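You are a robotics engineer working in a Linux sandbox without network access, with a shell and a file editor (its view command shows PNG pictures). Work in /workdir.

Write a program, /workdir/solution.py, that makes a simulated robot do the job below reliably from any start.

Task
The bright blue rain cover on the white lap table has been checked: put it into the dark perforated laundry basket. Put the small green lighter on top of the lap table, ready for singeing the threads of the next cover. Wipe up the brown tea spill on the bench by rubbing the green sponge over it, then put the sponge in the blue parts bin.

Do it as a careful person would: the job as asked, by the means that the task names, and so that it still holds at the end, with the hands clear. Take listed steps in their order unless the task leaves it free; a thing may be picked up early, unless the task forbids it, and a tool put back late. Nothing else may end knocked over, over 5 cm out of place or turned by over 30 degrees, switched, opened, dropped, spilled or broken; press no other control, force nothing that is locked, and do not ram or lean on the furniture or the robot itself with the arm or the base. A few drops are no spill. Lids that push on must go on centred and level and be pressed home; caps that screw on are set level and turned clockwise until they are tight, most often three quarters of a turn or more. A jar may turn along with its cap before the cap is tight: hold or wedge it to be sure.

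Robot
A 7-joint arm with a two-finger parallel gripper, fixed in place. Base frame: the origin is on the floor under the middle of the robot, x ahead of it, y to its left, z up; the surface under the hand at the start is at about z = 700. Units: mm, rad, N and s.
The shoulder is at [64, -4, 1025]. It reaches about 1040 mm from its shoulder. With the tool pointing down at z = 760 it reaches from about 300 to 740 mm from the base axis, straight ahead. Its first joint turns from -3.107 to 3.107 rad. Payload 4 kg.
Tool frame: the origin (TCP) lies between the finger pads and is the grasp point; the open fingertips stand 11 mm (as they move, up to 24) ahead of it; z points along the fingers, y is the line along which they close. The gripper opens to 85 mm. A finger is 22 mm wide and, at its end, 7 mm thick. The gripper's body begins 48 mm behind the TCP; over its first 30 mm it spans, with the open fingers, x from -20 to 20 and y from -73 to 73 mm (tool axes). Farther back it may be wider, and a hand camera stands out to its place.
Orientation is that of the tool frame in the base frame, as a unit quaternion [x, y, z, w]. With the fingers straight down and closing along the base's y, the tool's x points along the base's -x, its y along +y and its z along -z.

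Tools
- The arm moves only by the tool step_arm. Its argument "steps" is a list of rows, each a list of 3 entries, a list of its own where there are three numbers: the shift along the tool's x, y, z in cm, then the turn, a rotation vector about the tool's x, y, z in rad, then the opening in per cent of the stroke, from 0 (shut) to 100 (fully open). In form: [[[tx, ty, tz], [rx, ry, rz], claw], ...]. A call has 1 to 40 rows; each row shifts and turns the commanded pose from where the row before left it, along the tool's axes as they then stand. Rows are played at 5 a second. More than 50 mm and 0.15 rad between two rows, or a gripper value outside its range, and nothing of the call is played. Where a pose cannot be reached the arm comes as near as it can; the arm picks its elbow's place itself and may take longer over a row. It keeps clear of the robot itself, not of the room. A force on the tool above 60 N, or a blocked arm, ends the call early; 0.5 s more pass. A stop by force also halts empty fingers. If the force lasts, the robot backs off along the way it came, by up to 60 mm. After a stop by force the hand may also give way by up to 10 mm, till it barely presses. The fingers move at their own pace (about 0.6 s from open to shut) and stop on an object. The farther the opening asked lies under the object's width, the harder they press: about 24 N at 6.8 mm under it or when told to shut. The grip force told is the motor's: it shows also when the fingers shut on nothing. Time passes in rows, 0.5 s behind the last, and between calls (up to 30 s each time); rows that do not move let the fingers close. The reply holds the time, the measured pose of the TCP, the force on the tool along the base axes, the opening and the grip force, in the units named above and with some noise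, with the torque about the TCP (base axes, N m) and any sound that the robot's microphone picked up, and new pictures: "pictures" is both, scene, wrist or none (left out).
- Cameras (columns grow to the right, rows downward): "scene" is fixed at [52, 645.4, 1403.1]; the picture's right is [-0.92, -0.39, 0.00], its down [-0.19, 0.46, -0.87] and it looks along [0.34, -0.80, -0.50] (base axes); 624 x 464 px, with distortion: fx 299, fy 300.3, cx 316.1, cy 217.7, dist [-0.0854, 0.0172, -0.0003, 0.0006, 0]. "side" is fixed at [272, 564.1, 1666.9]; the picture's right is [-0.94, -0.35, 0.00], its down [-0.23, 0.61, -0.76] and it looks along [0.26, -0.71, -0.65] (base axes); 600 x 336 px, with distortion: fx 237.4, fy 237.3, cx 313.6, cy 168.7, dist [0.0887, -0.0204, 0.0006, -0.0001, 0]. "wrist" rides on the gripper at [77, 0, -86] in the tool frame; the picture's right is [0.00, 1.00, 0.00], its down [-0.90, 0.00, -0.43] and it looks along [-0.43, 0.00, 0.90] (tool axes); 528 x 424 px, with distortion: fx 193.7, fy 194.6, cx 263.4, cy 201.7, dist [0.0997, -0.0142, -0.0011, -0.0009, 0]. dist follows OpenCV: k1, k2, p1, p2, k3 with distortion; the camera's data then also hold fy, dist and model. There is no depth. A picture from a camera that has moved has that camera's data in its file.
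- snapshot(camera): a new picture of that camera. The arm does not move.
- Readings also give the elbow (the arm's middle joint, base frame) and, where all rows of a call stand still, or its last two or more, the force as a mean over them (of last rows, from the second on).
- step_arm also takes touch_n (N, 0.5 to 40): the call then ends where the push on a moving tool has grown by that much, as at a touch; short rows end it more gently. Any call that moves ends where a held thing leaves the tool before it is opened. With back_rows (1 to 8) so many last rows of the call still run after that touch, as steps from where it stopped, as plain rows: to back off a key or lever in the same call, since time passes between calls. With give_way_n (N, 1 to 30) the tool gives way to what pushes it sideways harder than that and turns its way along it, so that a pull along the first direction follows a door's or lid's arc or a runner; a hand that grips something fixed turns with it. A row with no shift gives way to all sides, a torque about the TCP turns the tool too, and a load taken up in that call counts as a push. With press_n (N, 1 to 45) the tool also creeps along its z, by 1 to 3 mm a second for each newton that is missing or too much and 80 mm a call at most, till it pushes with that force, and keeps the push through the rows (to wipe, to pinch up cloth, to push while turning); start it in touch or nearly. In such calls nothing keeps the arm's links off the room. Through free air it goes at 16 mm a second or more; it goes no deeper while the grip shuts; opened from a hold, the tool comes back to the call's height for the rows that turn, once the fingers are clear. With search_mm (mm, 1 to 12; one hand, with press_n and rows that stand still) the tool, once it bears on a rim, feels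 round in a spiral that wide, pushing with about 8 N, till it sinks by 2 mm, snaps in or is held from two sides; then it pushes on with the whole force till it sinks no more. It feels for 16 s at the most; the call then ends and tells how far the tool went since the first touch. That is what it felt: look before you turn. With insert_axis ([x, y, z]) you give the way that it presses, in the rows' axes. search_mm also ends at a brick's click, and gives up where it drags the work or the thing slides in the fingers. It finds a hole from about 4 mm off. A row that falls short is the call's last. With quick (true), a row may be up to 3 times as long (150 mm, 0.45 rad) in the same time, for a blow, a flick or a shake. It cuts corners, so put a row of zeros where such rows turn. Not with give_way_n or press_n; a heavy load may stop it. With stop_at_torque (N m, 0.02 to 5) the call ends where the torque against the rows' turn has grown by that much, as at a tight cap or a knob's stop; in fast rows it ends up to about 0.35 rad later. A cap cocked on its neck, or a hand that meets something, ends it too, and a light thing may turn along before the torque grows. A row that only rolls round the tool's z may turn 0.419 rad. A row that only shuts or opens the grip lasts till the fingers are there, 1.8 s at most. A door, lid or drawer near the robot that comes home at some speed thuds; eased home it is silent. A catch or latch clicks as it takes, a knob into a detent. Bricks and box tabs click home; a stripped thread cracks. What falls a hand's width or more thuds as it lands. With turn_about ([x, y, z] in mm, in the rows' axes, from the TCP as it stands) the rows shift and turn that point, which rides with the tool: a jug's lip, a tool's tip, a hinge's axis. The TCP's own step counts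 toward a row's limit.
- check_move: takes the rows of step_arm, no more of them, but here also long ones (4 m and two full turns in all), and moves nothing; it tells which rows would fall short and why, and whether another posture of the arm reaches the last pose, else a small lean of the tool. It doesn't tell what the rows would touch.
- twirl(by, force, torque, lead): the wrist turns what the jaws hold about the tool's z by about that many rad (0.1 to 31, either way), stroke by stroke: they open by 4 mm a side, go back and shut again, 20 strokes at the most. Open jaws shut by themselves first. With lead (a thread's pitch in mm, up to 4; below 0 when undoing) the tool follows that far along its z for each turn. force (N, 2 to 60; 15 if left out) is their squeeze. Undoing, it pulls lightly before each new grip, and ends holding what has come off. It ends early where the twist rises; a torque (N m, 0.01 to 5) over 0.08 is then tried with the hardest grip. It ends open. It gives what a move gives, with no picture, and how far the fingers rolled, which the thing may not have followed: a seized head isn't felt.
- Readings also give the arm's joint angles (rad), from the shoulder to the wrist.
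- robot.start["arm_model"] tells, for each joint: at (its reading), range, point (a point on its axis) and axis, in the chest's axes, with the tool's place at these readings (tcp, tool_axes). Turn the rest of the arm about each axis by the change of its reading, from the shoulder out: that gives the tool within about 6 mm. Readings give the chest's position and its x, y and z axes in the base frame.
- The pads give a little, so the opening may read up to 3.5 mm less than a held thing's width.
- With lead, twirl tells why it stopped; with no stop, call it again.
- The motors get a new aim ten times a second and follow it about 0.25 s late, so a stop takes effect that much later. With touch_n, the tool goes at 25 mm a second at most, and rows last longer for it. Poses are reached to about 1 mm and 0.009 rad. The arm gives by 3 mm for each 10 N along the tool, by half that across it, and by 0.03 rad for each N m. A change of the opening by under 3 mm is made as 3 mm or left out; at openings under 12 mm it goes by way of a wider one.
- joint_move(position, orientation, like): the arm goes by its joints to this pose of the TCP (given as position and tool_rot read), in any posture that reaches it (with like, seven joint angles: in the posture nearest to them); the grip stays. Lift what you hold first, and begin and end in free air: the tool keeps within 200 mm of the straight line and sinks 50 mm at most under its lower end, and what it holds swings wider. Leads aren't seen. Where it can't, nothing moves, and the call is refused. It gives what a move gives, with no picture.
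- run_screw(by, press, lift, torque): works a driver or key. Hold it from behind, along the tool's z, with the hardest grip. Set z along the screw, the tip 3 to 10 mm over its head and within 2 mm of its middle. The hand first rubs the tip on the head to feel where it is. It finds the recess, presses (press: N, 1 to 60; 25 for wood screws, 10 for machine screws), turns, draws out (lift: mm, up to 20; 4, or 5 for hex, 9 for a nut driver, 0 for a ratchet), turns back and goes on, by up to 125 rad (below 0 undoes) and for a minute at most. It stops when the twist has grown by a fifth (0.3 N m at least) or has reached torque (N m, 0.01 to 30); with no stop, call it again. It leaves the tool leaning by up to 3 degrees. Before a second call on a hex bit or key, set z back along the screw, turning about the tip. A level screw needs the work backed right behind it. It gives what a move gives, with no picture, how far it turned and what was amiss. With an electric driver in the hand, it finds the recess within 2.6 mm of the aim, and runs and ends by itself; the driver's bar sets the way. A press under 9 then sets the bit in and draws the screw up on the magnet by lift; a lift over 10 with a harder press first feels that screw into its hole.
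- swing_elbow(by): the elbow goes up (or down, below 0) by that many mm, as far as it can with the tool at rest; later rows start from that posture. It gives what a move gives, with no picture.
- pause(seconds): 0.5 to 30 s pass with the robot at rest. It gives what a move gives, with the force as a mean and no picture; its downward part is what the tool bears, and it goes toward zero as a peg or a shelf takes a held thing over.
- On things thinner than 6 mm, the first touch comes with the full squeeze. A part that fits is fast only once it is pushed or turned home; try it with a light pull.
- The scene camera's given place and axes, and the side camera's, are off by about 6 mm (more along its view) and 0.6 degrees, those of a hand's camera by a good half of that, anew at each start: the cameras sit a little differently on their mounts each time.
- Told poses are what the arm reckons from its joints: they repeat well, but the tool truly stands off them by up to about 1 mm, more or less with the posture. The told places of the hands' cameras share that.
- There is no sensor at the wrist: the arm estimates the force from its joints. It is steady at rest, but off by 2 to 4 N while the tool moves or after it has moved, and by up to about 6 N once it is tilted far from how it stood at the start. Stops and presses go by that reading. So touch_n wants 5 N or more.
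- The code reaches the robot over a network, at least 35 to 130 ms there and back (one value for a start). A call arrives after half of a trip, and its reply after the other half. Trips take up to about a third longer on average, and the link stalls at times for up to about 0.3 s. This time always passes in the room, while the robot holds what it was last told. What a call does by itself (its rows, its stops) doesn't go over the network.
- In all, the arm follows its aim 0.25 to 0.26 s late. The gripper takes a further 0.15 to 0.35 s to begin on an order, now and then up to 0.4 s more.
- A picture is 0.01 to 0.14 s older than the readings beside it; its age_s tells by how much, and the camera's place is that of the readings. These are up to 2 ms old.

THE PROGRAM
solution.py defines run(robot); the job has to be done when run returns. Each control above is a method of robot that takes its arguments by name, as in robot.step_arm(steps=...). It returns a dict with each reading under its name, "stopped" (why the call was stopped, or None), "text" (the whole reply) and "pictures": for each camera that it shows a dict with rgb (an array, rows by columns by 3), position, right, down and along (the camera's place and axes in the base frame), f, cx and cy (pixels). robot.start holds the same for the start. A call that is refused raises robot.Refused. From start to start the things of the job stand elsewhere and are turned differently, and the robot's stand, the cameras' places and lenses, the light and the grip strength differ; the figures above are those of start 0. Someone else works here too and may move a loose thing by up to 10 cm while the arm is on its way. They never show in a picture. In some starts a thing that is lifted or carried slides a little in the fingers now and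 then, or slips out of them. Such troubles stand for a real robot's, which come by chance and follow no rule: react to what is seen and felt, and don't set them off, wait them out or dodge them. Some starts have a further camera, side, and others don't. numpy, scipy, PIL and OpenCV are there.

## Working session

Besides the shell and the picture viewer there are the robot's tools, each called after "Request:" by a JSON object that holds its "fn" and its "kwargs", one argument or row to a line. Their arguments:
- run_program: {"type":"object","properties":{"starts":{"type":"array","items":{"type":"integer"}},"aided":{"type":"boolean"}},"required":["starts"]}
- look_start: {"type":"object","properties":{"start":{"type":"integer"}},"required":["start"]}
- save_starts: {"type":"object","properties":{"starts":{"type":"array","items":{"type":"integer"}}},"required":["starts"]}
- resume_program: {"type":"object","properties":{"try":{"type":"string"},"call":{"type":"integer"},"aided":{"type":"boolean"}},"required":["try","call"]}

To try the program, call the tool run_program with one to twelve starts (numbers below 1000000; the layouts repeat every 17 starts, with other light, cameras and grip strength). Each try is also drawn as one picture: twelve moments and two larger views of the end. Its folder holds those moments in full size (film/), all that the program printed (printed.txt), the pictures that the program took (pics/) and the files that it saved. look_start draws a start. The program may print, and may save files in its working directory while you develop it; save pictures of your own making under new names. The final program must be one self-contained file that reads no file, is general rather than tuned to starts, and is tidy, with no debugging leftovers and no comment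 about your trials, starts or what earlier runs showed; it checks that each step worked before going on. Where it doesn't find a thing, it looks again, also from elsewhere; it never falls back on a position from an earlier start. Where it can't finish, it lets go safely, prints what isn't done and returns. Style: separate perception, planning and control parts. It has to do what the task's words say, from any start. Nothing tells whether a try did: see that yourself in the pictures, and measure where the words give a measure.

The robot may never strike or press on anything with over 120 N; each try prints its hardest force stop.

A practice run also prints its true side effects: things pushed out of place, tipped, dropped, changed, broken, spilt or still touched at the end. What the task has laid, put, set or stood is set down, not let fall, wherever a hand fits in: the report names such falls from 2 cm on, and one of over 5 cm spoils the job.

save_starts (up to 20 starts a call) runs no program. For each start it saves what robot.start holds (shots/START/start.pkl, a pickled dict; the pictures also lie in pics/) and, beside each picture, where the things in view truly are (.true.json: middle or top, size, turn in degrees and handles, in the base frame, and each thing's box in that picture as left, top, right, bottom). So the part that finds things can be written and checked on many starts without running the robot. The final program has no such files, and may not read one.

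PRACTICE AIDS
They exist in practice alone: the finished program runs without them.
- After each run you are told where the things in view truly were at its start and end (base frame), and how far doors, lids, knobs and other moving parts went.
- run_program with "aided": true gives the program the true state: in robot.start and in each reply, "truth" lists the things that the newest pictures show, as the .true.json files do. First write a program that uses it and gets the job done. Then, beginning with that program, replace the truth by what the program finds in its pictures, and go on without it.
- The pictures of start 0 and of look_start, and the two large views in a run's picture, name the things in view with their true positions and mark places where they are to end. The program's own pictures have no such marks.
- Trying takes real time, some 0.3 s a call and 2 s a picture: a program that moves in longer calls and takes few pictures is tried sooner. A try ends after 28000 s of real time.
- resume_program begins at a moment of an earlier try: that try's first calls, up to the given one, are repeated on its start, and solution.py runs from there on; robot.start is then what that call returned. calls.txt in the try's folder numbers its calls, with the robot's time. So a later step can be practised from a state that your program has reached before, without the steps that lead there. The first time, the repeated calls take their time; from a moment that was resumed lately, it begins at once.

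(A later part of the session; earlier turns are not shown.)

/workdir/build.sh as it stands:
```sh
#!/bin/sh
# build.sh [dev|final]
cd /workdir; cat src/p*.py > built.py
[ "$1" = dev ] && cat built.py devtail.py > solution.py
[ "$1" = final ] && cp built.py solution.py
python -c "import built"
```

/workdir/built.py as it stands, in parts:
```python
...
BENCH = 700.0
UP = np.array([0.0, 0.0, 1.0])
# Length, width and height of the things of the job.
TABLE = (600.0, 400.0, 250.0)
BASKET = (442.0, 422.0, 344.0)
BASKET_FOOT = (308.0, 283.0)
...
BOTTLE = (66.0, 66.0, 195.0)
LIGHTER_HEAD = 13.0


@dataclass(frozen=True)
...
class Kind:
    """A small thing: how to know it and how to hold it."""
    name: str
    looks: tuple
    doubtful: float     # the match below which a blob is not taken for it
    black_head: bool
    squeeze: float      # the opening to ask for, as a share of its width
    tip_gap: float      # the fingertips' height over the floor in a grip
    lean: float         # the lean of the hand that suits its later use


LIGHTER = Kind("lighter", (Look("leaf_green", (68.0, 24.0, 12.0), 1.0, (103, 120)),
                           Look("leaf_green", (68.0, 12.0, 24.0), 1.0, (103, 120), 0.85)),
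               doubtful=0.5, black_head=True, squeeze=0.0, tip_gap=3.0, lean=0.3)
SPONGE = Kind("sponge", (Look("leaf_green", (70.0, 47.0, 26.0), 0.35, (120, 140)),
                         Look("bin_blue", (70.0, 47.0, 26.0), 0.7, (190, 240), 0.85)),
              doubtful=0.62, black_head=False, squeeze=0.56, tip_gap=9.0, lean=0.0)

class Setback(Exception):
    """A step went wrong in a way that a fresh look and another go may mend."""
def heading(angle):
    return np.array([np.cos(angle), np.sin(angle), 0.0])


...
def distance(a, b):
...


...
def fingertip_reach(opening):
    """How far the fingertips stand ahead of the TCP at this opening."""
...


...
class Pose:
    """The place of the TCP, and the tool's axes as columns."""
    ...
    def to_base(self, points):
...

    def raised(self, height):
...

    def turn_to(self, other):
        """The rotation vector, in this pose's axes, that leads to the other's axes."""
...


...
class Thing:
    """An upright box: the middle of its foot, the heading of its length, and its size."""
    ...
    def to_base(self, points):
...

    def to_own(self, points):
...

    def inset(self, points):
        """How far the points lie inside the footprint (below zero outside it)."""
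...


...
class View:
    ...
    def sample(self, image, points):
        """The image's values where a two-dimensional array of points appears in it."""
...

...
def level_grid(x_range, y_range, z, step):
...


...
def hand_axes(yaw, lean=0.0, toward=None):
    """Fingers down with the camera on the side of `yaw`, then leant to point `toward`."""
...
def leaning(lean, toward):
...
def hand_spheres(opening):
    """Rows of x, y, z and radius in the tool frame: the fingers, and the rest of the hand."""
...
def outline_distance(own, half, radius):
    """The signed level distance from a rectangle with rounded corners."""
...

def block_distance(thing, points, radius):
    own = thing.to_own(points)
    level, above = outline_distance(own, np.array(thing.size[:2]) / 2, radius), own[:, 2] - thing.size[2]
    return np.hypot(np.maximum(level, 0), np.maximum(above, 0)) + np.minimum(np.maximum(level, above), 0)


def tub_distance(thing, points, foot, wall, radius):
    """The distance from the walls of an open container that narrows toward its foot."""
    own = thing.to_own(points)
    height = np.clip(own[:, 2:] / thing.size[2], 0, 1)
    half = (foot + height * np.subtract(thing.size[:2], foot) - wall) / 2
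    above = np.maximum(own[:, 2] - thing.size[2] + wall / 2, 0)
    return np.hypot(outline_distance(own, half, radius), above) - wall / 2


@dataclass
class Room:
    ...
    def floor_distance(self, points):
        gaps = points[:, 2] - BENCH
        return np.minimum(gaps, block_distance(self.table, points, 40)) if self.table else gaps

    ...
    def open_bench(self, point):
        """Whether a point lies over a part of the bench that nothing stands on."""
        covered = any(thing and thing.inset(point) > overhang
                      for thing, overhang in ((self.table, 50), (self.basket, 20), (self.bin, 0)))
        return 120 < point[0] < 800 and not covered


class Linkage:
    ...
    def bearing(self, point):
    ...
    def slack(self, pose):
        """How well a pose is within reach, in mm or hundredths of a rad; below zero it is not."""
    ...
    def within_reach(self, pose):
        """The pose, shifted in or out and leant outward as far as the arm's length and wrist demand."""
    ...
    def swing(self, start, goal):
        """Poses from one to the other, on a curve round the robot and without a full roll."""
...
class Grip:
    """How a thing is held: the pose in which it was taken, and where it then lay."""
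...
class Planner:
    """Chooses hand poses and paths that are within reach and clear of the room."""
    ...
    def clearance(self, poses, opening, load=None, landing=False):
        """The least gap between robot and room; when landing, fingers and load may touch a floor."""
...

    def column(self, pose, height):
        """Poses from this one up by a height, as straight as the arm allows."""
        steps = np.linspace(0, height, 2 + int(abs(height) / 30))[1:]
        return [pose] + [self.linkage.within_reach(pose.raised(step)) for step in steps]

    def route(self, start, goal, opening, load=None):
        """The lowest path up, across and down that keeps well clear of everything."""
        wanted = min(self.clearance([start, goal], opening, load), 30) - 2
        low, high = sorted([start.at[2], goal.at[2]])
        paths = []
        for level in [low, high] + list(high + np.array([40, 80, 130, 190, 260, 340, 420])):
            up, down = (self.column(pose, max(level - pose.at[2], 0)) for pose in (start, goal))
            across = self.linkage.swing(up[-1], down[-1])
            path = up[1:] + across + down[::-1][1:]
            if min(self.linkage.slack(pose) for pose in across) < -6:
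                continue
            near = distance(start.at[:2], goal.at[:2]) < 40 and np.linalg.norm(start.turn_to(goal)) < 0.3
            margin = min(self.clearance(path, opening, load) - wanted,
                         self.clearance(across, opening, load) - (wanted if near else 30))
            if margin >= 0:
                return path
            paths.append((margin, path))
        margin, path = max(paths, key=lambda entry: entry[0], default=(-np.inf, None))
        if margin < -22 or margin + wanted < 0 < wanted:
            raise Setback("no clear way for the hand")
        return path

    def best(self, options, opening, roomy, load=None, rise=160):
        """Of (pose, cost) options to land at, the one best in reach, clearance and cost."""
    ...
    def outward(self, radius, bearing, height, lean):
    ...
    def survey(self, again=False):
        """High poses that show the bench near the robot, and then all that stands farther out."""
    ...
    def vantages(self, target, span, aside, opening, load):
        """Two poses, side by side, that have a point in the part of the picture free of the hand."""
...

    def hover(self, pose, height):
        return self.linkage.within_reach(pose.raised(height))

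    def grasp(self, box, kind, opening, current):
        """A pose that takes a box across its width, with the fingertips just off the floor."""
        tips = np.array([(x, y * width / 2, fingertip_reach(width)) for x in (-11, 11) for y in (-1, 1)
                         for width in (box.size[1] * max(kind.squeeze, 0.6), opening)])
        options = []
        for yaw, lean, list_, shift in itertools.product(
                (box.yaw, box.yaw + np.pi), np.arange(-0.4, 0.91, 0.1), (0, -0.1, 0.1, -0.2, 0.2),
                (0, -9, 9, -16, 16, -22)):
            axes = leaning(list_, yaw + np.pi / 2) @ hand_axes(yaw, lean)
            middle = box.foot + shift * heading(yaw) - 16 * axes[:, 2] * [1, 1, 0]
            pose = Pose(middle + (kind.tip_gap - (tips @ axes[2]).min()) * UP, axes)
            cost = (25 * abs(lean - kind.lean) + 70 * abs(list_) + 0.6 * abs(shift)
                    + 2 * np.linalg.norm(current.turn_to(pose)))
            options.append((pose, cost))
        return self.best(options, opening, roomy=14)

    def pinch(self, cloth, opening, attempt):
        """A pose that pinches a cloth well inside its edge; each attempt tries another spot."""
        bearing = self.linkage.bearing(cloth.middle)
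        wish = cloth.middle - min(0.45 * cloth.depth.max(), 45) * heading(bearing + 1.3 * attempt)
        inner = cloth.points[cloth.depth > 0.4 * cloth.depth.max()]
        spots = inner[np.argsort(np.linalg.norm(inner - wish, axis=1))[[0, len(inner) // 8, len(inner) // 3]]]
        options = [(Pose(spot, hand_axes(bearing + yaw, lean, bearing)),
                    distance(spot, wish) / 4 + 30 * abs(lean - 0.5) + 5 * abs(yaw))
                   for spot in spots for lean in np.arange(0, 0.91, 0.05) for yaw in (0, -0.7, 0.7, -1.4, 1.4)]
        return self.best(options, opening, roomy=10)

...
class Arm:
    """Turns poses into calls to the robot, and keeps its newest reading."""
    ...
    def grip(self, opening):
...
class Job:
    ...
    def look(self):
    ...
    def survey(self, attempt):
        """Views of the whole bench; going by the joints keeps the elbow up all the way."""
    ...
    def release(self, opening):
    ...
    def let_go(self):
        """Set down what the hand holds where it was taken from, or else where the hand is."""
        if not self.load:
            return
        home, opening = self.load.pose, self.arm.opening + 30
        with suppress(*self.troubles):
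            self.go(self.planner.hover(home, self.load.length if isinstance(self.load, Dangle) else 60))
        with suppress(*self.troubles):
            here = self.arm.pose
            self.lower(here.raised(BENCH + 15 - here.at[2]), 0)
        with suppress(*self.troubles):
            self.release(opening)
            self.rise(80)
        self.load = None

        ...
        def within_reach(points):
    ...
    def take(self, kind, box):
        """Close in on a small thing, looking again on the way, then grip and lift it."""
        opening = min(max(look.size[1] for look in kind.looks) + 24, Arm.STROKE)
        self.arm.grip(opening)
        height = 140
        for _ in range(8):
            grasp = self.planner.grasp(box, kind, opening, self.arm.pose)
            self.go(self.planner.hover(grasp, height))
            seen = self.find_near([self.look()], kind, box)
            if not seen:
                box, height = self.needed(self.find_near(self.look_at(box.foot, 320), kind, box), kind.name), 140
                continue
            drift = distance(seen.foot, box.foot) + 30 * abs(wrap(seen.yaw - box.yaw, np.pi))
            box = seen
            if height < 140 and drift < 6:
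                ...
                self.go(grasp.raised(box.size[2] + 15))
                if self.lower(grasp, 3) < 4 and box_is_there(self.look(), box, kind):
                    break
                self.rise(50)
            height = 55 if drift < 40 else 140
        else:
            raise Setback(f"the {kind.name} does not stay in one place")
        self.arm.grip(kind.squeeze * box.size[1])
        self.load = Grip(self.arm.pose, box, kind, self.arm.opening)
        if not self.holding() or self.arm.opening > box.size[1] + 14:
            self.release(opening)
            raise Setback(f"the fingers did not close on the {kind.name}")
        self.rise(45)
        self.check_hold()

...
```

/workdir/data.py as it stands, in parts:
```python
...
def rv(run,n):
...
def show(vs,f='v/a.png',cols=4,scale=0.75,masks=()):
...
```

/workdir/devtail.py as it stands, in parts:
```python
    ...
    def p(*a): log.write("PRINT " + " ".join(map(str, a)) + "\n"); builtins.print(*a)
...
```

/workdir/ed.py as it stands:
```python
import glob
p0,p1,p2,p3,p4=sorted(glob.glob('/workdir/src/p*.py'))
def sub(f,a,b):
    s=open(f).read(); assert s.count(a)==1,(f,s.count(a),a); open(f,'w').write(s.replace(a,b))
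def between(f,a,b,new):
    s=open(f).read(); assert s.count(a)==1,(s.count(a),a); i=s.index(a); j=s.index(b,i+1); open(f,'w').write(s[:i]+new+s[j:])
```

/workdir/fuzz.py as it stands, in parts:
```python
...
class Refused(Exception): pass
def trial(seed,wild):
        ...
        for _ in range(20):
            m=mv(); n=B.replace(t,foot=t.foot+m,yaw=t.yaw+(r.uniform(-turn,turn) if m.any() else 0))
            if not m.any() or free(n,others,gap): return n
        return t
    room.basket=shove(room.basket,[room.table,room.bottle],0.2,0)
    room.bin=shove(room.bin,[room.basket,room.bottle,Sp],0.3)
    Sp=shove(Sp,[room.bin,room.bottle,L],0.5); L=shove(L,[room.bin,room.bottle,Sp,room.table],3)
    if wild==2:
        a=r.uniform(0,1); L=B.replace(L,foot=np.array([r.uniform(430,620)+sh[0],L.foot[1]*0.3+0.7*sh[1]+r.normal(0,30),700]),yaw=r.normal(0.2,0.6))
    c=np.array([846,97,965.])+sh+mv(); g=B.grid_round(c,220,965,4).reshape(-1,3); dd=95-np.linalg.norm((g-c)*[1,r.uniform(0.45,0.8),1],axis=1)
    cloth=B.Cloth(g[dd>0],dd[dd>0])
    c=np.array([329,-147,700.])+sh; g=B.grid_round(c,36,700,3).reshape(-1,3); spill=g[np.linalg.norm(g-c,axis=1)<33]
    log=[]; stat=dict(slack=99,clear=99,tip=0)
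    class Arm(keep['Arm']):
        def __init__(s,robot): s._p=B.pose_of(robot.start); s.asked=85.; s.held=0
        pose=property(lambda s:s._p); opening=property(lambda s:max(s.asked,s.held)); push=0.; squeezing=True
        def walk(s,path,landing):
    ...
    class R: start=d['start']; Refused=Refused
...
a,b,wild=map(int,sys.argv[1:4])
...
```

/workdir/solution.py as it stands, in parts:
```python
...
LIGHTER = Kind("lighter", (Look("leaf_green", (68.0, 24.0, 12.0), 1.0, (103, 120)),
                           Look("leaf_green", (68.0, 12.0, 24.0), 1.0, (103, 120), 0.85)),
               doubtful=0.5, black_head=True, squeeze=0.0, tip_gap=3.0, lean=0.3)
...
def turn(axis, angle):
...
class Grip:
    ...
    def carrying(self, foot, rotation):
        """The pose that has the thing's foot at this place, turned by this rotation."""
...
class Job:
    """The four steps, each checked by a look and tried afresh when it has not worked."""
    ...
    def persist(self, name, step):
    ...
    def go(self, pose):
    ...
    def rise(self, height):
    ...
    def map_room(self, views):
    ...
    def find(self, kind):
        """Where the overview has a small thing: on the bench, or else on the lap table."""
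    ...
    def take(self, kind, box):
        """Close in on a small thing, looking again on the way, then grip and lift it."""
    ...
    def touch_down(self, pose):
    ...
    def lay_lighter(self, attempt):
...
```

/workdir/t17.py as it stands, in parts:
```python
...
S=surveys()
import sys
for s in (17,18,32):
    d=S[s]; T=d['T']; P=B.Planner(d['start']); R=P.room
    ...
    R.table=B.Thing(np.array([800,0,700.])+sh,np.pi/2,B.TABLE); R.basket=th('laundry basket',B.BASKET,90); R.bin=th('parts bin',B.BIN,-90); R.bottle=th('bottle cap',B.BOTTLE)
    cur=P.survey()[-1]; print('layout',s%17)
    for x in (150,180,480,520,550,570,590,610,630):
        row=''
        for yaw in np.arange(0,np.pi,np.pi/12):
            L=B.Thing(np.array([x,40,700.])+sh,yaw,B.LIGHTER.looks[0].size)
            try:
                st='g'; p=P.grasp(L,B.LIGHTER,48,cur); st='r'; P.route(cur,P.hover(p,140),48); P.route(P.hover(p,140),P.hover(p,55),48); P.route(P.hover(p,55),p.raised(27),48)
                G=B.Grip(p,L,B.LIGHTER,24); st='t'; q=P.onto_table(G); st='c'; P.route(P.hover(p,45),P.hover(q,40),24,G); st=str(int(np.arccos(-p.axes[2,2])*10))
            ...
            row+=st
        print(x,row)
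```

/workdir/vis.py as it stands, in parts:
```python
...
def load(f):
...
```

```bash
cd /workdir && python - <<'E'
from ed import *
sub(p0,'''    black_head: bool
    squeeze: float      # the opening to ask for, as a share of its width
''','''    black_head: bool
    opening: float      # the fingers' opening on the way down to it
    squeeze: float      # the opening to ask for, as a share of its width
''')
sub(p0,'''    lean: float         # the lean of the hand that suits its later use
''','''    lean: float         # the lean of the hand that suits its later use
    skews: tuple = ()   # angles off square from which the closing fingers turn it straight
''')
sub(p0,"black_head=True, squeeze=0.0, tip_gap=3.0, lean=0.3)","black_head=True, opening=56.0, squeeze=0.0, tip_gap=3.0, lean=0.3,\n               skews=(-0.5, -0.25, 0.25, 0.5))")
sub(p0,"black_head=False, squeeze=0.56","black_head=False, opening=71.0, squeeze=0.56")
between(p2,"def block_distance(","def tub_distance(",'''def block_distance(thing, points, radius):
    own, half = thing.to_own(points), np.array(thing.size) / 2
    level, upright = outline_distance(own, half[:2], radius), np.abs(own[:, 2] - half[2]) - half[2]
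    return np.hypot(np.maximum(level, 0), np.maximum(upright, 0)) + np.minimum(np.maximum(level, upright), 0)


def table_distance(table, points):
    """The distance from the lap table's top, its legs, and whatever may lie deep under it."""
    length, width, height = table.size
    parts = [([0, 0, height - 25], (length, width, 25)), ([0, 0, 0], (length, width - 2 * OVERHANG, height))]
    parts += [([side * (length / 2 - 50), 0, 0], (100, width, height)) for side in (1, -1)]
    return np.min([block_distance(Thing(table.to_base(foot), table.yaw, size), points, 40)
                   for foot, size in parts], axis=0)


''')
sub(p0,"TABLE = (600.0, 400.0, 250.0)\n","TABLE = (600.0, 400.0, 250.0)\n")
sub(p0,"LIGHTER_HEAD = 13.0\n","LIGHTER_HEAD = 13.0\nOVERHANG = 130.0        # how far under the lap table's top the hand may go\n")
sub(p2,"np.minimum(gaps, block_distance(self.table, points, 40))","np.minimum(gaps, table_distance(self.table, points))")
sub(p2,"((self.table, 50), (self.basket, 20)","((self.table, OVERHANG - 30), (self.basket, 20)")
between(p2,"    def column(self","    def route(",'''    def way_out(self, pose):
        """The level shift that takes a low hand, and what it may hold, out from under the lap table."""
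        table = self.room.table
        if not table or pose.at[2] > table.top - 50:
            return np.zeros(3)
        spheres = np.vstack([hand_spheres(60)[1], [0, 0, 15, 60]])
        middles = pose.to_base(spheres[:, :3])
        depth = (table.inset(middles) + spheres[:, 3])[middles[:, 2] < table.top].max()
        side = np.sign(table.to_own(pose.at)[1])
        return max(depth + 18, 0) * side * heading(table.yaw + np.pi / 2)

    def column(self, pose, height):
        """Poses from this one up by a height, as straight as the arm and the lap table allow."""
        steps = np.linspace(0, height, 2 + int(abs(height) / 30))[1:]
        way_out, off_floor = self.way_out(pose), max(BENCH + 55 - pose.at[2], 0)
        shifts = [step * UP + np.clip((step - off_floor) / 20, 0, 1) * way_out for step in steps]
        return [pose] + [self.linkage.within_reach(Pose(pose.at + shift, pose.axes)) for shift in shifts]

    def hover(self, pose, height):
        return self.column(pose, height)[-1]

''')
sub(p2,'''    def hover(self, pose, height):
        return self.linkage.within_reach(pose.raised(height))

''','')
sub(p2,"near = distance(start.at[:2], goal.at[:2]) < 40 and","near = distance(up[-1].at[:2], down[-1].at[:2]) < 40 and")
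between(p2,"    def grasp(self","    def pinch(",'''    def grasp(self, box, kind, current):
        """A pose that takes a box across its width, with the fingertips just off the floor."""
        tips = np.array([(x, y * width / 2, fingertip_reach(width)) for x in (-11, 11) for y in (-1, 1)
                         for width in (box.size[1] * max(kind.squeeze, 0.6), kind.opening)])
        twists = [(list_, 0) for list_ in (0, -0.1, 0.1, -0.2, 0.2)] + [(0, skew) for skew in kind.skews]
        options = []
        for yaw, lean, (list_, skew), shift in itertools.product(
                (box.yaw, box.yaw + np.pi), np.arange(-0.4, 1.01, 0.1), twists, (0, -9, 9, -16, 16, -22)):
            axes = leaning(list_, yaw + np.pi / 2) @ hand_axes(yaw + skew, lean)
            middle = box.foot + shift * heading(yaw) - 16 * axes[:, 2] * [1, 1, 0]
            pose = Pose(middle + (kind.tip_gap - (tips @ axes[2]).min()) * UP, axes)
            cost = (25 * abs(lean - kind.lean) + 70 * abs(list_) + 45 * abs(skew) + 0.6 * abs(shift)
                    + np.linalg.norm(self.way_out(pose)) / 10 + 2 * np.linalg.norm(current.turn_to(pose)))
            options.append((pose, cost))
        return self.best(options, kind.opening, roomy=14)

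''')
sub(p4,'''        opening = min(max(look.size[1] for look in kind.looks) + 24, Arm.STROKE)
        self.arm.grip(opening)
''','''        self.arm.grip(kind.opening)
''')
s=open(p4).read().replace("self.planner.grasp(box, kind, opening, self.arm.pose)","self.planner.grasp(box, kind, self.arm.pose)"); open(p4,'w').write(s)
sub(p4,'''        self.load = Grip(self.arm.pose, box, kind, self.arm.opening)
''','''        square = np.arctan2(-grasp.axes[0, 1], grasp.axes[1, 1])
        self.load = Grip(self.arm.pose, replace(box, yaw=square), kind, self.arm.opening)
''')
sub(p4,'''            self.release(opening)
            raise Setback(f"the fingers did not''','''            self.release(kind.opening)
            raise Setback(f"the fingers did not''')
s=open('t17.py').read()
s=s.replace("P.grasp(L,B.LIGHTER,48,cur)","P.grasp(L,B.LIGHTER,cur)").replace(",48)",",56)").replace("(150,180,480,520,550,570,590,610,630)","(520,560,590,620,650,680)").replace("np.pi/12","np.pi/8").replace("for s in (17,18,32)","for s in map(int,sys.argv[1:])")
s=s.replace("        row=''","        row=''; t=time.time()").replace("print(x,row)","print(x,row,'%.1f'%(time.time()-t))").replace("import sys","import sys,time")
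open('t17.py','w').write(s)
E
./build.sh dev; (python t17.py 17 > a.out & python t17.py 32 > b.out; wait); paste a.out b.out
```

```text
layout 0	layout 15
520 22222233 4.5	520 22222133 4.5
560 33453543 4.2	560 33453r43 3.9
590 45689865 5.2	590 45689465 4.9
620 67899997 6.4	620 67899897 6.0
650 889109998 7.0	650 889109998 6.1
680 9999g999 7.9	680 9999g999 5.8
```

```bash
cd /workdir && sed -i 's/r.uniform(430,620)/r.uniform(480,690)/; s/yaw=r.normal(0.2,0.6))/yaw=r.normal(0.2,1.0))/' fuzz.py && (python fuzz.py 0 51 2 > a.out 2>&1 & (python fuzz.py 100 134 1; python fuzz.py 200 217 0) > b.out 2>&1; wait); cut -c1-260 a.out b.out
```

```text
8 lay 8 ['put the lighter on the lap table at try 1: no room for the hand'] 2 L [671. 269.] S [ 334. -128.] bin [ 277. -331.] -30 bask [ 782. -459.]
13 lay 13 ['put the lighter on the lap table at try 1: no clear way for the hand'] 2 L [593. 311.] S [245. -78.] bin [ 338. -346.] -258 bask [ 801. -429.]
18 lay 1 ['put the rain cover into the laundry basket at try 1: no room for the hand'] 2 L [557. 279.] S [389.  17.] bin [ 357. -141.] 9 bask [ 819. -268.]
35 lay 1 ['put the lighter on the lap table at try 1: no room for the hand'] 2 L [709. 315.] S [381.  18.] bin [ 395. -137.] 11 bask [ 817. -263.]
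37 lay 3 [] 1 3 [ 725. -571.  865.] stow_cover L [689. -25.] S [ 334. -334.] bin [ 298. -546.] -58 bask [ 763. -654.]
bad 5.0 of 51 tips [0. 0. 0. 0. 0. 0.] clear [ 3.17  9.51 11.63 11.82 11.82 11.82] t 6.641697645187378
bad 0.0 of 34 tips [0.   0.   0.   0.   0.15 0.25] clear [ 7.99 11.62 11.82 11.82 11.82 11.82] t 6.68480920791626
bad 0.0 of 17 tips [0.   0.   0.   0.   0.   0.25] clear [ 9.62 11.37 11.82 11.82 11.82 11.82] t 6.396023273468018
```

```bash
cd /workdir && cat > dbg.py <<'E'
import sys,traceback,numpy as np, built as B
np.set_printoptions(precision=2,suppress=True)
r0=B.Planner.route; n=[0]
def route(s,a,b,op,load=None):
    try: return r0(s,a,b,op,load)
    except B.Setback:
        n[0]+=1
        if n[0]==1:
            print([f.name for f in traceback.extract_stack()][-5:]); print('from',a.at,a.axes[:,2],a.axes[:,0],'to',b.at,b.axes[:,2],b.axes[:,0],'table',s.room.table.foot)
            print('clear',s.clearance([a],op,load),s.clearance([b],op,load),'slack',s.linkage.slack(a),s.linkage.slack(b))
            low,high=sorted([a.at[2],b.at[2]])
            for level in [low,high]+list(high+np.array([40,80,130,190,260,340])):
                up,down=(s.column(p,max(level-p.at[2],0)) for p in (a,b)); ac=s.linkage.swing(up[-1],down[-1])
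                print(round(level),np.round([min(s.linkage.slack(p) for p in ac),s.clearance(up,op,load),s.clearance(ac,op,load),s.clearance(down,op,load)],1),down[-1].at)
        raise
B.Planner.route=route
f=sys.argv[1]; sys.argv=sys.argv[1:]; exec(open(f).read())
E
python dbg.py fuzz.py 13 14 2 | cut -c1-250
```

```text
['g', 'lay_lighter', 'take', 'go', 'route']
from [ 688.04 -292.79 1173.22] [ 0.34 -0.2  -0.92] [ 0.8  -0.46  0.39] to [517.25 322.81 866.35] [ 0.32 -0.72 -0.62] [ 0.25 -0.57  0.78] table [800. 250. 700.]
clear 113.37767784993167 42.09560697915591 slack 4.778567750472348 15.771230087344668
866 [ 11.2 113.4 -28.5  42.1] [517.25 322.81 866.35]
1173 [-14.7 113.4 105.1  36.2] [ 517.25  322.81 1173.22]
1213 [-25.6 113.4 146.8  36.2] [ 517.25  322.81 1213.22]
1253 [-34.3 113.4 187.   36.2] [ 517.25  322.81 1253.22]
1303 [-44.3 113.4 237.8  36.2] [ 517.25  322.81 1303.22]
1363 [-50.2 113.4 306.3  36.2] [ 503.85  297.83 1363.22]
1433 [-56.2 113.4 377.3  36.2] [ 479.55  249.76 1433.22]
1513 [-61.8 113.4 456.5  36.2] [ 440.99  168.25 1513.22]
13 lay 13 ['put the lighter on the lap table at try 1: no clear way for the hand'] 2 L [593. 311.] S [245. -78.] bin [ 338. -346.] -258 bask [ 801. -429.]
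bad 1.0 of 1 tips [0.] clear [15.09] t 5.075552225112915
```

```bash
cd /workdir && python - <<'E'
from ed import *
between(p2,"    def route(self","        wanted = min(",'''    def route(self, start, goal, opening, load=None):
        """A path to the goal: direct if there is one, else by way of an easy pose near the robot."""
        with suppress(Setback):
            return self.arch(start, goal, opening, load)
        easy = self.outward(400, self.linkage.bearing(goal.at), BENCH + 330, 0.1)
        return self.arch(start, easy, opening, load) + self.arch(easy, goal, opening, load)

    def arch(self, start, goal, opening, load):
        """The lowest path up, across and down that keeps well clear of everything."""
''')
s=open('t17.py').read().replace("cur=P.survey()[-1]","cur=P.vantages(R.table.foot+250*B.UP,340,50,85,None)[0]").replace("[x,40,700.]","[x,Y,700.]").replace("for x in (520,560,590,620,650,680):","for Y,x in B.itertools.product((-40,130),(560,590,620,650)):").replace("print(x,row","print(Y,x,row")
open('t17.py','w').write(s)
E
./build.sh dev; python dbg.py fuzz.py 13 14 2 | cut -c1-250;  (python t17.py 17 18 > a.out & python t17.py 32 26 > b.out; wait); paste a.out b.out
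```

```text
bad 0.0 of 1 tips [0.] clear [15.09] t 6.542197227478027
layout 0	layout 15
-40 560 33453543 4.3	-40 560 33453543 4.0
-40 590 45689865 5.7	-40 590 45689865 5.3
-40 620 67899997 7.0	-40 620 678109997 6.7
-40 650 889991098 7.1	-40 650 88999998 6.9
130 560 33453543 4.1	130 560 33453043 3.8
130 590 45689555 5.3	130 590 45689255 4.6
130 620 67899476 7.9	130 620 67899g76 5.2
130 650 889109g88 9.2	130 650 889109g88 5.4
layout 1	layout 9
-40 560 33453543 3.8	-40 560 33453543 4.0
-40 590 45689565 4.9	-40 590 45689865 4.9
-40 620 678109997 5.9	-40 620 678109997 5.9
-40 650 88999998 6.5	-40 650 889991098 6.7
130 560 33453043 3.8	130 560 33453443 4.0
130 590 45689255 4.3	130 590 45689255 5.0
130 620 67899g76 4.4	130 620 67899476 6.4
130 650 889109g88 4.4	130 650 889109g88 6.4
```

```bash
cd /workdir && cat > under_tail.py <<'E'

def _job_run(self):
    self.persist("look", self.look_round); self.persist("cover", self.stow_cover)
    y = self.room.table.foot[1]
    cases = {0: [(60, -40, 0.2), (10, 30, -0.9)], 1: [(20, 40, 1.0), (75, -90, -0.2)], 2: [(-25, -20, -1.2), (45, 20, 0.5)]}[int(round(y / 50)) % 3]
    for depth, along, yaw in cases:
        steep = replace(LIGHTER, lean=2.5, skews=())
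        self.take(steep, self.find(steep))
        table = self.room.table
        foot = table.foot + [depth - 200, along, 4]
        place = self.load.carrying(foot, turn(UP, yaw - self.load.yaw))
        print("park", foot.round(), yaw, "lean", np.arccos(-place.axes[2, 2]).round(2), "clear", self.planner.clearance([place], 56, None, True).round(), "slack", self.planner.linkage.slack(place).round())
        self.go(self.planner.hover(place, 55)); self.go(place.raised(25)); self.touch_down(place); self.release(56); self.rise(150)
        def step(attempt):
            if attempt == 0: raise Setback("parked")
            self.lay_lighter(attempt)
        print("fetched", self.persist("fetch", step))
        self.map_room(self.survey(0))
Job.run = _job_run
E
./build.sh dev; cat under_tail.py >> solution.py; python -c "import solution"
```

```text
(no output)
```

Request:
{"fn": "run_program", "kwargs": {
  "starts": [68,74,63],
  "aided": true
}}

```text
start 68: the program crashed; ended at 685 s after 442 calls; force stops 0; side effects: none; picture: runs/015_start68/film.png
truly, at the start (base frame, mm): bright blue rain cover middle [844.0, 83.0, 960.0], its own corners (two of the hem, then the upper outer ends) [[759.0, 169.0, 967.0], [753.0, 32.0, 959.0], [904.0, -70.0, 971.0], [949.0, 197.0, 959.0]], the middle of its top edge [933.0, 67.0, 953.0], 90% lying open; laundry basket middle [770.0, -615.0, 874.0], turned -90.0 degrees; thread lighter middle [350.0, 143.0, 706.0], turned -124.0 degrees; lap table top top [780.0, -20.0, 950.0], turned -90.0 degrees; scouring sponge middle [330.0, -330.0, 713.0]; parts bin middle [336.0, -597.0, 762.0], turned 11.0 degrees
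truly, at the end (base frame, mm): bright blue rain cover middle [742.0, -577.0, 777.0], its own corners (two of the hem, then the upper outer ends) [[768.0, -529.0, 729.0], [685.0, -533.0, 798.0], [726.0, -656.0, 744.0], [748.0, -601.0, 754.0]], the middle of its top edge [808.0, -627.0, 762.0], 38% lying open; laundry basket middle [770.0, -615.0, 874.0], turned -90.0 degrees; thread lighter middle [677.0, -35.0, 710.0], turned -168.0 degrees; lap table top top [814.0, -19.0, 950.0], turned -88.0 degrees; scouring sponge middle [330.0, -330.0, 713.0]; parts bin middle [336.0, -597.0, 762.0], turned 11.0 degrees; mains plug middle [600.0, 135.0, 725.0], turned -90.0 degrees; lap table middle [835.0, 1.0, 931.0], turned -88.0 degrees; right folding leg middle [843.0, -231.0, 774.0], turned to 0.0 degrees (shut 0.0, open 96.0); left folding leg middle [824.0, 233.0, 774.0], turned to 0.2 degrees (shut 0.0, open 96.0); mains cord middle [541.0, 356.0, 708.0]
truly, parts that move: left folding leg turns from 0 (shut) to 96 (open) degrees: -0 at the start, -0 to 0.2 on the way, 0.2 at the end; right folding leg turns from 0 (shut) to 96 (open) degrees: -0 at the start, -0 to -0 on the way, 0 at the end
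park [671. -38. 704.] 0.2 lean 0.2 clear -38.0 slack 144.0
Could not fetch at try 1: parked
Could not fetch at try 2: the lighter does not stay in one place
Could not fetch at try 3: the lighter does not stay in one place
Could not fetch at try 4: the lighter does not stay in one place
Could not fetch at try 5: the lighter does not stay in one place
Could not fetch at try 6: the lighter does not stay in one place
fetched False
Traceback (most recent call last):
  File "solution.py", line 1677, in run
    _run(Spy(robot))
    ~~~~^^^^^^^^^^^^
  File "solution.py", line 1597, in run
    Job(robot).run()
    ~~~~~~~~~~~~~~^^
  File "solution.py", line 1685, in _job_run
    self.take(steep, self.find(steep))
    ~~~~~~~~~^^^^^^^^^^^^^^^^^^^^^^^^^
  File "solution.py", line 1499, in take
    raise Setback(f"the {kind.name} does not stay in one place")
<run_path>.Setback: the lighter does not stay in one place

start 74: the program ran to its end; ended at 847 s after 475 calls; force stops 0; side effects: none; picture: runs/015_start74/film.png
truly, at the start (base frame, mm): bright blue rain cover middle [844.0, 183.0, 960.0], its own corners (two of the hem, then the upper outer ends) [[759.0, 270.0, 967.0], [753.0, 132.0, 959.0], [904.0, 30.0, 971.0], [949.0, 297.0, 959.0]], the middle of its top edge [933.0, 167.0, 953.0], 90% lying open; laundry basket middle [770.0, -515.0, 874.0], turned -90.0 degrees; thread lighter middle [441.0, 208.0, 706.0], turned -85.0 degrees; lap table top top [780.0, 80.0, 950.0], turned -90.0 degrees; scouring sponge middle [330.0, -230.0, 713.0]; parts bin middle [312.0, -400.0, 762.0], turned 71.0 degrees; bottle cap middle [508.0, -308.0, 891.0], turned 110.0 degrees
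truly, at the end (base frame, mm): bright blue rain cover middle [724.0, -522.0, 783.0], its own corners (two of the hem, then the upper outer ends) [[701.0, -451.0, 742.0], [662.0, -548.0, 815.0], [714.0, -493.0, 736.0], [797.0, -491.0, 746.0]], the middle of its top edge [803.0, -560.0, 797.0], 37% lying open; laundry basket middle [770.0, -515.0, 874.0], turned -90.0 degrees; thread lighter middle [649.0, 128.0, 710.0], turned -151.0 degrees; lap table top top [780.0, 80.0, 950.0], turned -90.0 degrees; scouring sponge middle [330.0, -230.0, 713.0]; parts bin middle [312.0, -400.0, 762.0], turned 71.0 degrees; lap table middle [802.0, 99.0, 931.0], turned -90.0 degrees
truly, parts that move: left folding leg turns from 0 (shut) to 96 (open) degrees: -0 at the start, -0 to 0.1 on the way, 0.1 at the end; right folding leg turns from 0 (shut) to 96 (open) degrees: -0 at the start, -0 to -0 on the way, 0 at the end
park [571.  80. 704.] -1.2 lean 1.0 clear 27.0 slack 42.0
Could not fetch at try 1: parked
fetched True
park [641. 121. 704.] 0.5 lean 1.0 clear 26.0 slack 88.0
Could not fetch at try 1: parked
Could not fetch at try 2: the lighter does not stay in one place
Could not fetch at try 3: the lighter does not stay in one place
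Could not fetch at try 4: the lighter does not stay in one place
Could not fetch at try 5: the lighter does not stay in one place
Could not fetch at try 6: the lighter does not stay in one place
fetched False

start 63: the program crashed; ended at 853 s after 312 calls; force stops 0; side effects: none; picture: runs/015_start63/film.png
truly, at the start (base frame, mm): bright blue rain cover middle [844.0, 333.0, 960.0], its own corners (two of the hem, then the upper outer ends) [[759.0, 419.0, 967.0], [753.0, 282.0, 959.0], [904.0, 180.0, 971.0], [949.0, 447.0, 959.0]], the middle of its top edge [933.0, 317.0, 953.0], 90% lying open; laundry basket middle [770.0, -365.0, 874.0], turned -90.0 degrees; thread lighter middle [361.0, 354.0, 706.0], turned -179.0 degrees; lap table top top [780.0, 230.0, 950.0], turned -90.0 degrees; scouring sponge middle [330.0, -80.0, 713.0]; parts bin middle [323.0, -339.0, 762.0], turned -5.0 degrees
truly, at the end (base frame, mm): bright blue rain cover middle [762.0, -379.0, 789.0], its own corners (two of the hem, then the upper outer ends) [[719.0, -348.0, 774.0], [701.0, -338.0, 813.0], [734.0, -358.0, 743.0], [848.0, -394.0, 726.0]], the middle of its top edge [811.0, -438.0, 779.0], 37% lying open; laundry basket middle [770.0, -365.0, 874.0], turned -90.0 degrees; thread lighter middle [576.0, 223.0, 710.0], turned 112.0 degrees; lap table top top [780.0, 230.0, 950.0], turned -90.0 degrees; scouring sponge middle [330.0, -80.0, 713.0]; parts bin middle [323.0, -339.0, 762.0], turned -5.0 degrees; lap table middle [802.0, 249.0, 931.0], turned -90.0 degrees; mains plug middle [600.0, 385.0, 725.0], turned -90.0 degrees; bottle cap middle [508.0, -158.0, 891.0], turned 110.0 degrees; right folding leg middle [800.0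, 18.0, 774.0], turned to -0.0 degrees (shut 0.0, open 96.0); water bottle middle [508.0, -158.0, 799.0], turned 110.0 degrees; left folding leg middle [800.0, 483.0, 774.0], turned to 0.0 degrees (shut 0.0, open 96.0)
truly, parts that move: left folding leg turns from 0 (shut) to 96 (open) degrees: -0 at the start, -0 to -0 on the way, 0 at the end; right folding leg turns from 0 (shut) to 96 (open) degrees: -0 at the start, -0 to -0 on the way, -0 at the end
park [574. 230. 704.] -1.2 lean 1.0 clear 26.0 slack 22.0
Could not fetch at try 1: parked
Could not fetch at try 2: the lighter does not stay in one place
Could not fetch at try 3: the lighter does not stay in one place
Could not fetch at try 4: the lighter does not stay in one place
Could not fetch at try 5: the lighter does not stay in one place
Could not fetch at try 6: the lighter does not stay in one place
fetched False
Traceback (most recent call last):
  File "solution.py", line 1677, in run
    _run(Spy(robot))
    ~~~~^^^^^^^^^^^^
  File "solution.py", line 1597, in run
    Job(robot).run()
    ~~~~~~~~~~~~~~^^
  File "solution.py", line 1685, in _job_run
    self.take(steep, self.find(steep))
    ~~~~~~~~~^^^^^^^^^^^^^^^^^^^^^^^^^
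  File "solution.py", line 1499, in take
    raise Setback(f"the {kind.name} does not stay in one place")
<run_path>.Setback: the lighter does not stay in one place
```

```bash
cd /workdir && for s in 63 74 68; do echo == $s; awk '/parked/{c++} c>='$([ $s = 74 ] && echo 2 || echo 1) runs/015_start$s/log.txt | awk '/green_within ->/{f=1} f' | grep -v "grasp ->\|snapshot\|MARGIN green" | head -16 | cut -c1-135; done
```

```text
== 63
  green_within -> False (0.0s)
  find_box -> T([573.5 231.4 700. ] yaw 111 w24.0 m0.70) (0.7s)
#73 step_arm 3 {} t146.8 [700.0, 166.0, 1175.5] F[-0.4, -0.9, -0.1] w55.9/0.1 q[ 0.22  0.67 -0.06  0.54  0.01  1.58  0.07] ['mean force
#74 step_arm 32 {} t154.2 [519.1, 242.9, 867.9] F[-1.0, -0.6, -1.9] w55.9/0.0 q[ 1.1   0.97  0.46  1.3   0.36  1.29 -2.13] 
  find_box -> T([552.3 166.5 700. ] yaw 40 w24.0 m0.56) (0.9s)
#76 step_arm 39 {} t164.2 [518.1, 161.8, 868.7] F[-0.2, -1.3, -0.6] w55.9/0.1 q[ 0.05  0.47 -0.23  2.03 -0.24  0.3   0.68] 
  find_box -> T([574.7 230.3 700. ] yaw 112 w24.0 m0.82) (0.1s)
#78 step_arm 39 {} t173.3 [519.6, 241.2, 868.0] F[-0.4, -0.3, -2.1] w55.9/0.1 q[ 1.1   0.96  0.45  1.31  0.38  1.28 -2.13] 
  find_box -> T([552.1 170.5 700. ] yaw 35 w24.0 m0.55) (0.9s)
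#80 step_arm 37 {} t182.7 [517.9, 166.4, 869.1] F[0.3, -0.6, -0.9] w55.9/0.1 q[ 0.12  0.46 -0.18  2.04 -0.19  0.28  0.52] 
  find_box -> T([574.4 230.4 700. ] yaw 112 w24.0 m0.82) (0.1s)
#82 step_arm 37 {} t191.3 [519.4, 240.0, 867.8] F[-0.2, -0.6, -2.2] w55.9/0.1 q[ 1.09  0.96  0.44  1.32  0.39  1.28 -2.13] 
  find_box -> T([551.7 170.3 700. ] yaw 35 w24.0 m0.55) (0.9s)
#84 step_arm 37 {} t200.7 [518.0, 166.3, 868.7] F[0.1, -0.7, -0.2] w55.9/0.1 q[ 0.11  0.46 -0.19  2.04 -0.19  0.27  0.51] 
  find_box -> T([574.3 230.3 700. ] yaw 112 w24.0 m0.83) (0.1s)
#86 step_arm 37 {} t209.3 [518.9, 241.3, 867.3] F[-0.5, -0.3, -1.6] w55.9/0.1 q[ 1.09  0.96  0.44  1.31  0.4   1.29 -2.15] 
== 74
  green_within -> False (0.0s)
  find_box -> T([641.  126.9 700. ] yaw 30 w24.0 m0.72) (0.8s)
#147 step_arm 3 {} t288.7 [704.8, 38.9, 1181.3] F[-1.9, 0.2, 2.8] w56.4/0.2 q[ 0.04  0.69 -0.04  0.47  0.    1.68  0.08] ['mean force: 
#148 step_arm 19 {} t294.0 [520.7, 121.4, 866.1] F[-5.6, 0.6, 5.0] w56.4/0.1 q[ 0.22  0.61  0.3   2.51 -2.47  0.96  2.94] 
  find_box -> None (0.4s)
#150 step_arm 7 {} t298.1 [526.8, 154.5, 911.4] F[-2.1, -0.9, 2.0] w56.4/0.1 q[-0.28  0.57 -0.9   1.87 -2.34 -0.74  2.32] 
#152 step_arm 4 {} t300.4 [547.3, 56.7, 912.0] F[-2.7, -2.6, 1.3] w56.4/0.0 q[-0.56  0.59 -0.96  1.86 -2.38 -0.73  2.58] 
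  find_box -> T([640.1 125.2 700. ] yaw 29 w24.0 m0.59) (0.8s)
#154 step_arm 6 {} t304.5 [519.7, 119.5, 867.1] F[-2.2, -0.8, 0.1] w56.4/0.1 q[-0.79  1.17 -1.31  2.48 -0.58 -0.94  1.44] 
  find_box -> None (0.4s)
#156 step_arm 7 {} t308.1 [536.4, 155.1, 915.5] F[-2.0, -2.0, 0.8] w56.4/0.1 q[-0.42  0.83 -1.3   1.77 -2.07 -1.09  2.14] 
#158 step_arm 4 {} t310.4 [557.4, 57.5, 916.9] F[-1.6, 1.4, 0.4] w56.4/0.0 q[-0.66  0.86 -1.35  1.77 -2.08 -1.09  2.37] 
  find_box -> T([639.5 125.3 700. ] yaw 28 w24.0 m0.59) (0.8s)
#160 step_arm 7 {} t314.7 [519.2, 118.4, 866.2] F[-3.6, 1.1, 3.3] w56.4/0.0 q[-0.79  1.2  -1.35  2.48 -0.62 -0.99  1.47] 
  find_box -> None (0.4s)
#162 step_arm 7 {} t317.4 [534.9, 156.4, 917.0] F[-1.4, -1.4, 0.1] w56.4/0.2 q[-0.42  0.85 -1.34  1.77 -2.04 -1.13  2.12] 
== 68
  green_within -> False (0.0s)
  find_box -> T([673.  -33.9 700. ] yaw 13 w24.0 m0.73) (0.7s)
#73 step_arm 3 {} t144.0 [724.4, -45.9, 1176.7] F[0.5, 1.1, 2.2] w56.1/0.0 q[-0.07  0.7   0.04  0.48 -0.06  1.62  0.09] ['mean force: [
#74 step_arm 18 {} t149.2 [555.8, -39.8, 867.1] F[0.1, 0.8, 4.8] w56.1/0.1 q[-0.15  0.54  0.22  2.36 -2.31  0.67  2.76] 
  find_box -> T([672.9 -35.2 700. ] yaw 12 w24.0 m0.78) (0.1s)
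#76 step_arm 4 {} t151.2 [556.0, -40.4, 782.8] F[0.2, 1.7, 3.2] w56.1/0.0 q[ 0.02  0.86  0.44  2.38 -2.44  1.02  2.82] 
  find_box -> T([673.4 -35.4 700. ] yaw 11 w24.0 m0.82) (0.1s)
#78 step_arm 5 {} t153.4 [663.7, -37.7, 754.9] F[-0.1, 1.1, 4.3] w56.1/0.0 q[ 0.1   0.96  0.44  2.05 -2.45  0.83  2.6 ] 
#79 step_arm 2 {'touch_n': 6.0} t155.3 [661.0, -37.9, 727.4] F[-0.1, 0.2, 4.1] w56.1/0.3 q[ 0.11  1.04  0.44  2.04 -2.5   0.89  2.63] 
  MARGIN box_is_there 0.30
  box_is_there -> False (0.0s)
#81 step_arm 4 {} t156.9 [557.0, -41.0, 778.4] F[0.4, 1.8, 3.7] w56.1/0.1 q[ 0.08  0.89  0.5   2.39 -2.48  1.07  2.8 ] 
#82 step_arm 1 {} t158.0 [555.3, -40.7, 781.4] F[-0.2, 0.2, 3.0] w56.1/0.0 q[ 0.07  0.88  0.5   2.39 -2.45  1.06  2.78] 
  find_box -> T([674.1 -35.6 700. ] yaw 12 w24.0 m0.82) (0.1s)
#84 step_arm 5 {} t160.2 [663.6, -38.3, 754.3] F[-0.2, -0.3, 4.5] w56.1/0.0 q[ 0.09  0.96  0.44  2.04 -2.41  0.82  2.58] 
#85 step_arm 2 {'touch_n': 6.0} t161.9 [663.1, -37.6, 727.5] F[-0.2, 0.1, 4.1] w56.1/0.0 q[ 0.11  1.04  0.45  2.03 -2.48  0.9   2.62] 
```

```bash
cd /workdir && python - <<'E'
from data import *
vs=[rv(63,75),rv(63,77),rv(74,149),rv(74,151),rv(74,153),rv(68,75),rv(68,77),rv(68,80)]
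show(vs,masks=['leaf_green'],cols=4,scale=0.85)
E
```

```text
(no output)
```

View /workdir/v/a.png

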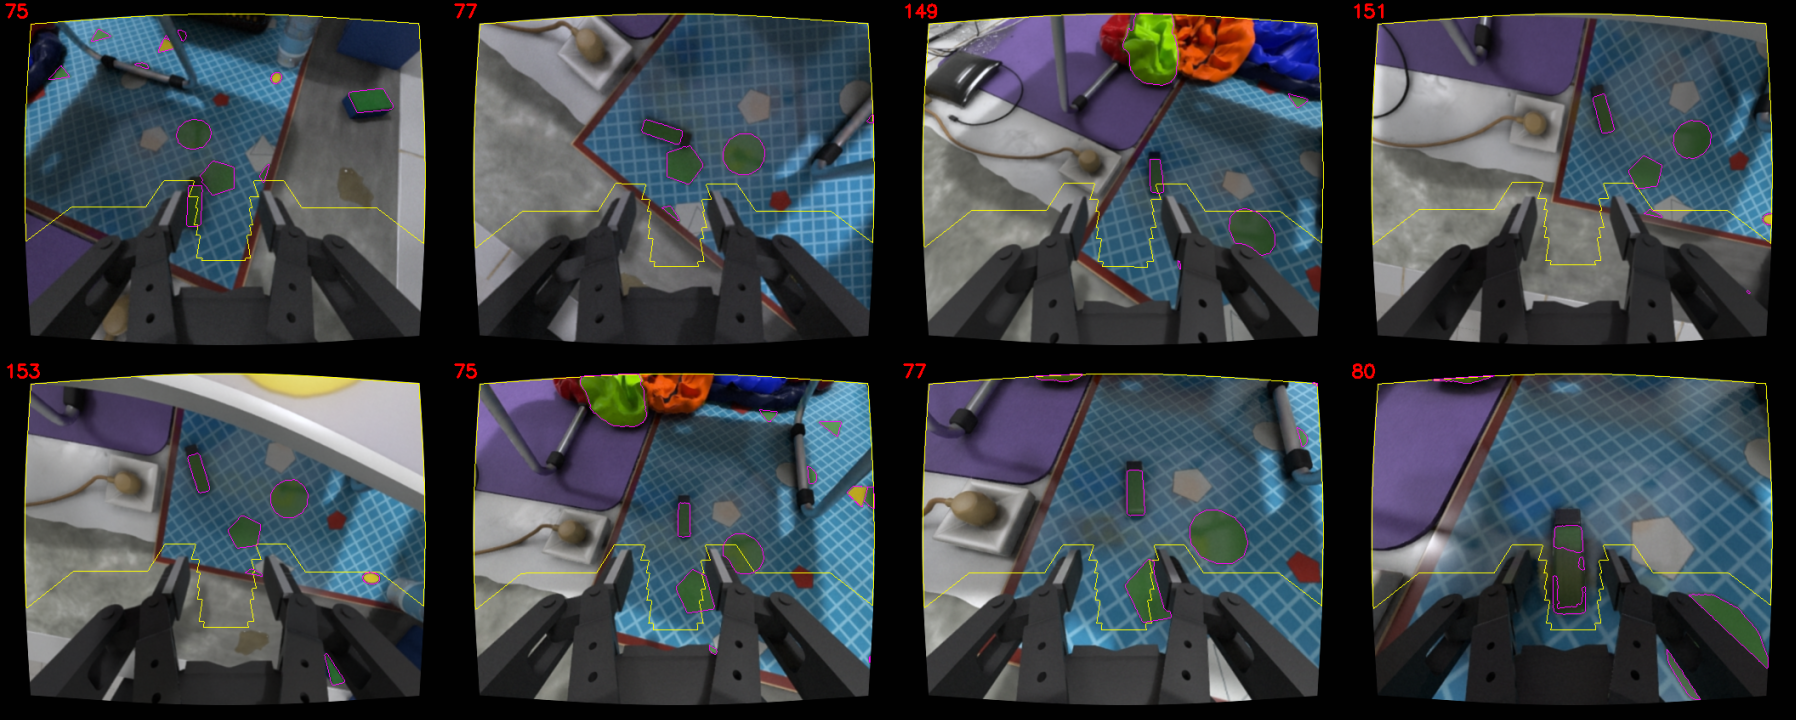

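```bash
cd /workdir && python - <<'E'
from data import *
from built import *
np.set_printoptions(precision=2,suppress=True,linewidth=200)
import re
# every close check: colour of the box top, and of the floor beside it
for run in sorted(glob.glob('runs/01[45]_start*')):
    n=0;box=None;k=0
    for l in open(run+'/log.txt'):
        m=re.match(r'#(\d+) snapshot',l)
        if m:n=int(m.group(1))
        m=re.search(r'find_box -> T\(\[(.*?)\] yaw (\S+) w(\S+)',l)
        if m:
            w=float(m.group(3)); box=Thing(np.array(m.group(1).split(),float),np.radians(float(m.group(2))),{24:(68,24,12),12:(68,12,24),47:(70,47,26)}[w])
        if 'box_is_there ->' in l and box.size[1]<30 and k<3:
            k+=1; v=rv(run,n); top=box.to_base(level_grid((-0.3,0.31),(-0.3,0.31),1.0,0.1)*box.size)
            ex=(v.green-np.maximum(v.red,v.blue))/v.green
            ahead=top+70*v.pose.axes[:,0]*[1,1,0]+40*v.pose.axes[:,1]
            print(run[5:],n,np.median(v.sample(v.rgb,top),axis=(0,1)).round(),np.percentile(v.sample(ex,top),[10,40,90]),'floor',np.percentile(v.sample(ex,ahead),[40,90]),l.split()[2])
E
```

```text
014_start63 44 [41. 88. 35.] [0.51 0.52 0.54] floor [-0.  0.] True
014_start64 44 [36. 75. 28.] [0.52 0.53 0.55] floor [-0.01 -0.01] True
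014_start65 44 [31. 60. 27.] [0.44 0.48 0.54] floor [-0.01 -0.  ] True
014_start67 44 [41. 86. 34.] [0.51 0.52 0.54] floor [0.   0.01] True
014_start68 44 [ 62. 109.  56.] [0.17 0.34 0.5 ] floor [-0.01  0.  ] True
014_start70 45 [37. 74. 31.] [0.44 0.49 0.55] floor [-0.  0.] True
014_start71 44 [42. 87. 35.] [0.46 0.51 0.53] floor [-0.03  0.  ] True
014_start72 45 [28. 57. 23.] [0.46 0.5  0.55] floor [-0.    0.01] True
014_start73 45 [42. 90. 36.] [0.51 0.52 0.54] floor [-0.  0.] True
014_start74 44 [33. 66. 29.] [0.47 0.49 0.55] floor [-0.01  0.  ] True
014_start75 44 [36. 77. 30.] [0.51 0.53 0.55] floor [-0.02  0.01] True
014_start76 44 [43. 74. 40.] [0.39 0.47 0.53] floor [0.02 0.02] True
015_start63 44 [63. 98. 60.] [0.29 0.36 0.41] floor [0.   0.01] True
015_start68 44 [ 62. 109.  58.] [0.16 0.36 0.51] floor [-0.01  0.  ] True
015_start68 80 [56. 64. 44.] [0.11 0.12 0.26] floor [-0.16 -0.1 ] False
015_start68 86 [54. 61. 43.] [0.1  0.12 0.26] floor [-0.17 -0.11] False
015_start74 44 [52. 98. 46.] [0.44 0.46 0.48] floor [0.   0.01] True
015_start74 85 [32. 64. 27.] [0.48 0.5  0.53] floor [-0.28 -0.17] True
015_start74 118 [ 88. 139.  85.] [0.25 0.32 0.39] floor [-0.01 -0.  ] True
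```

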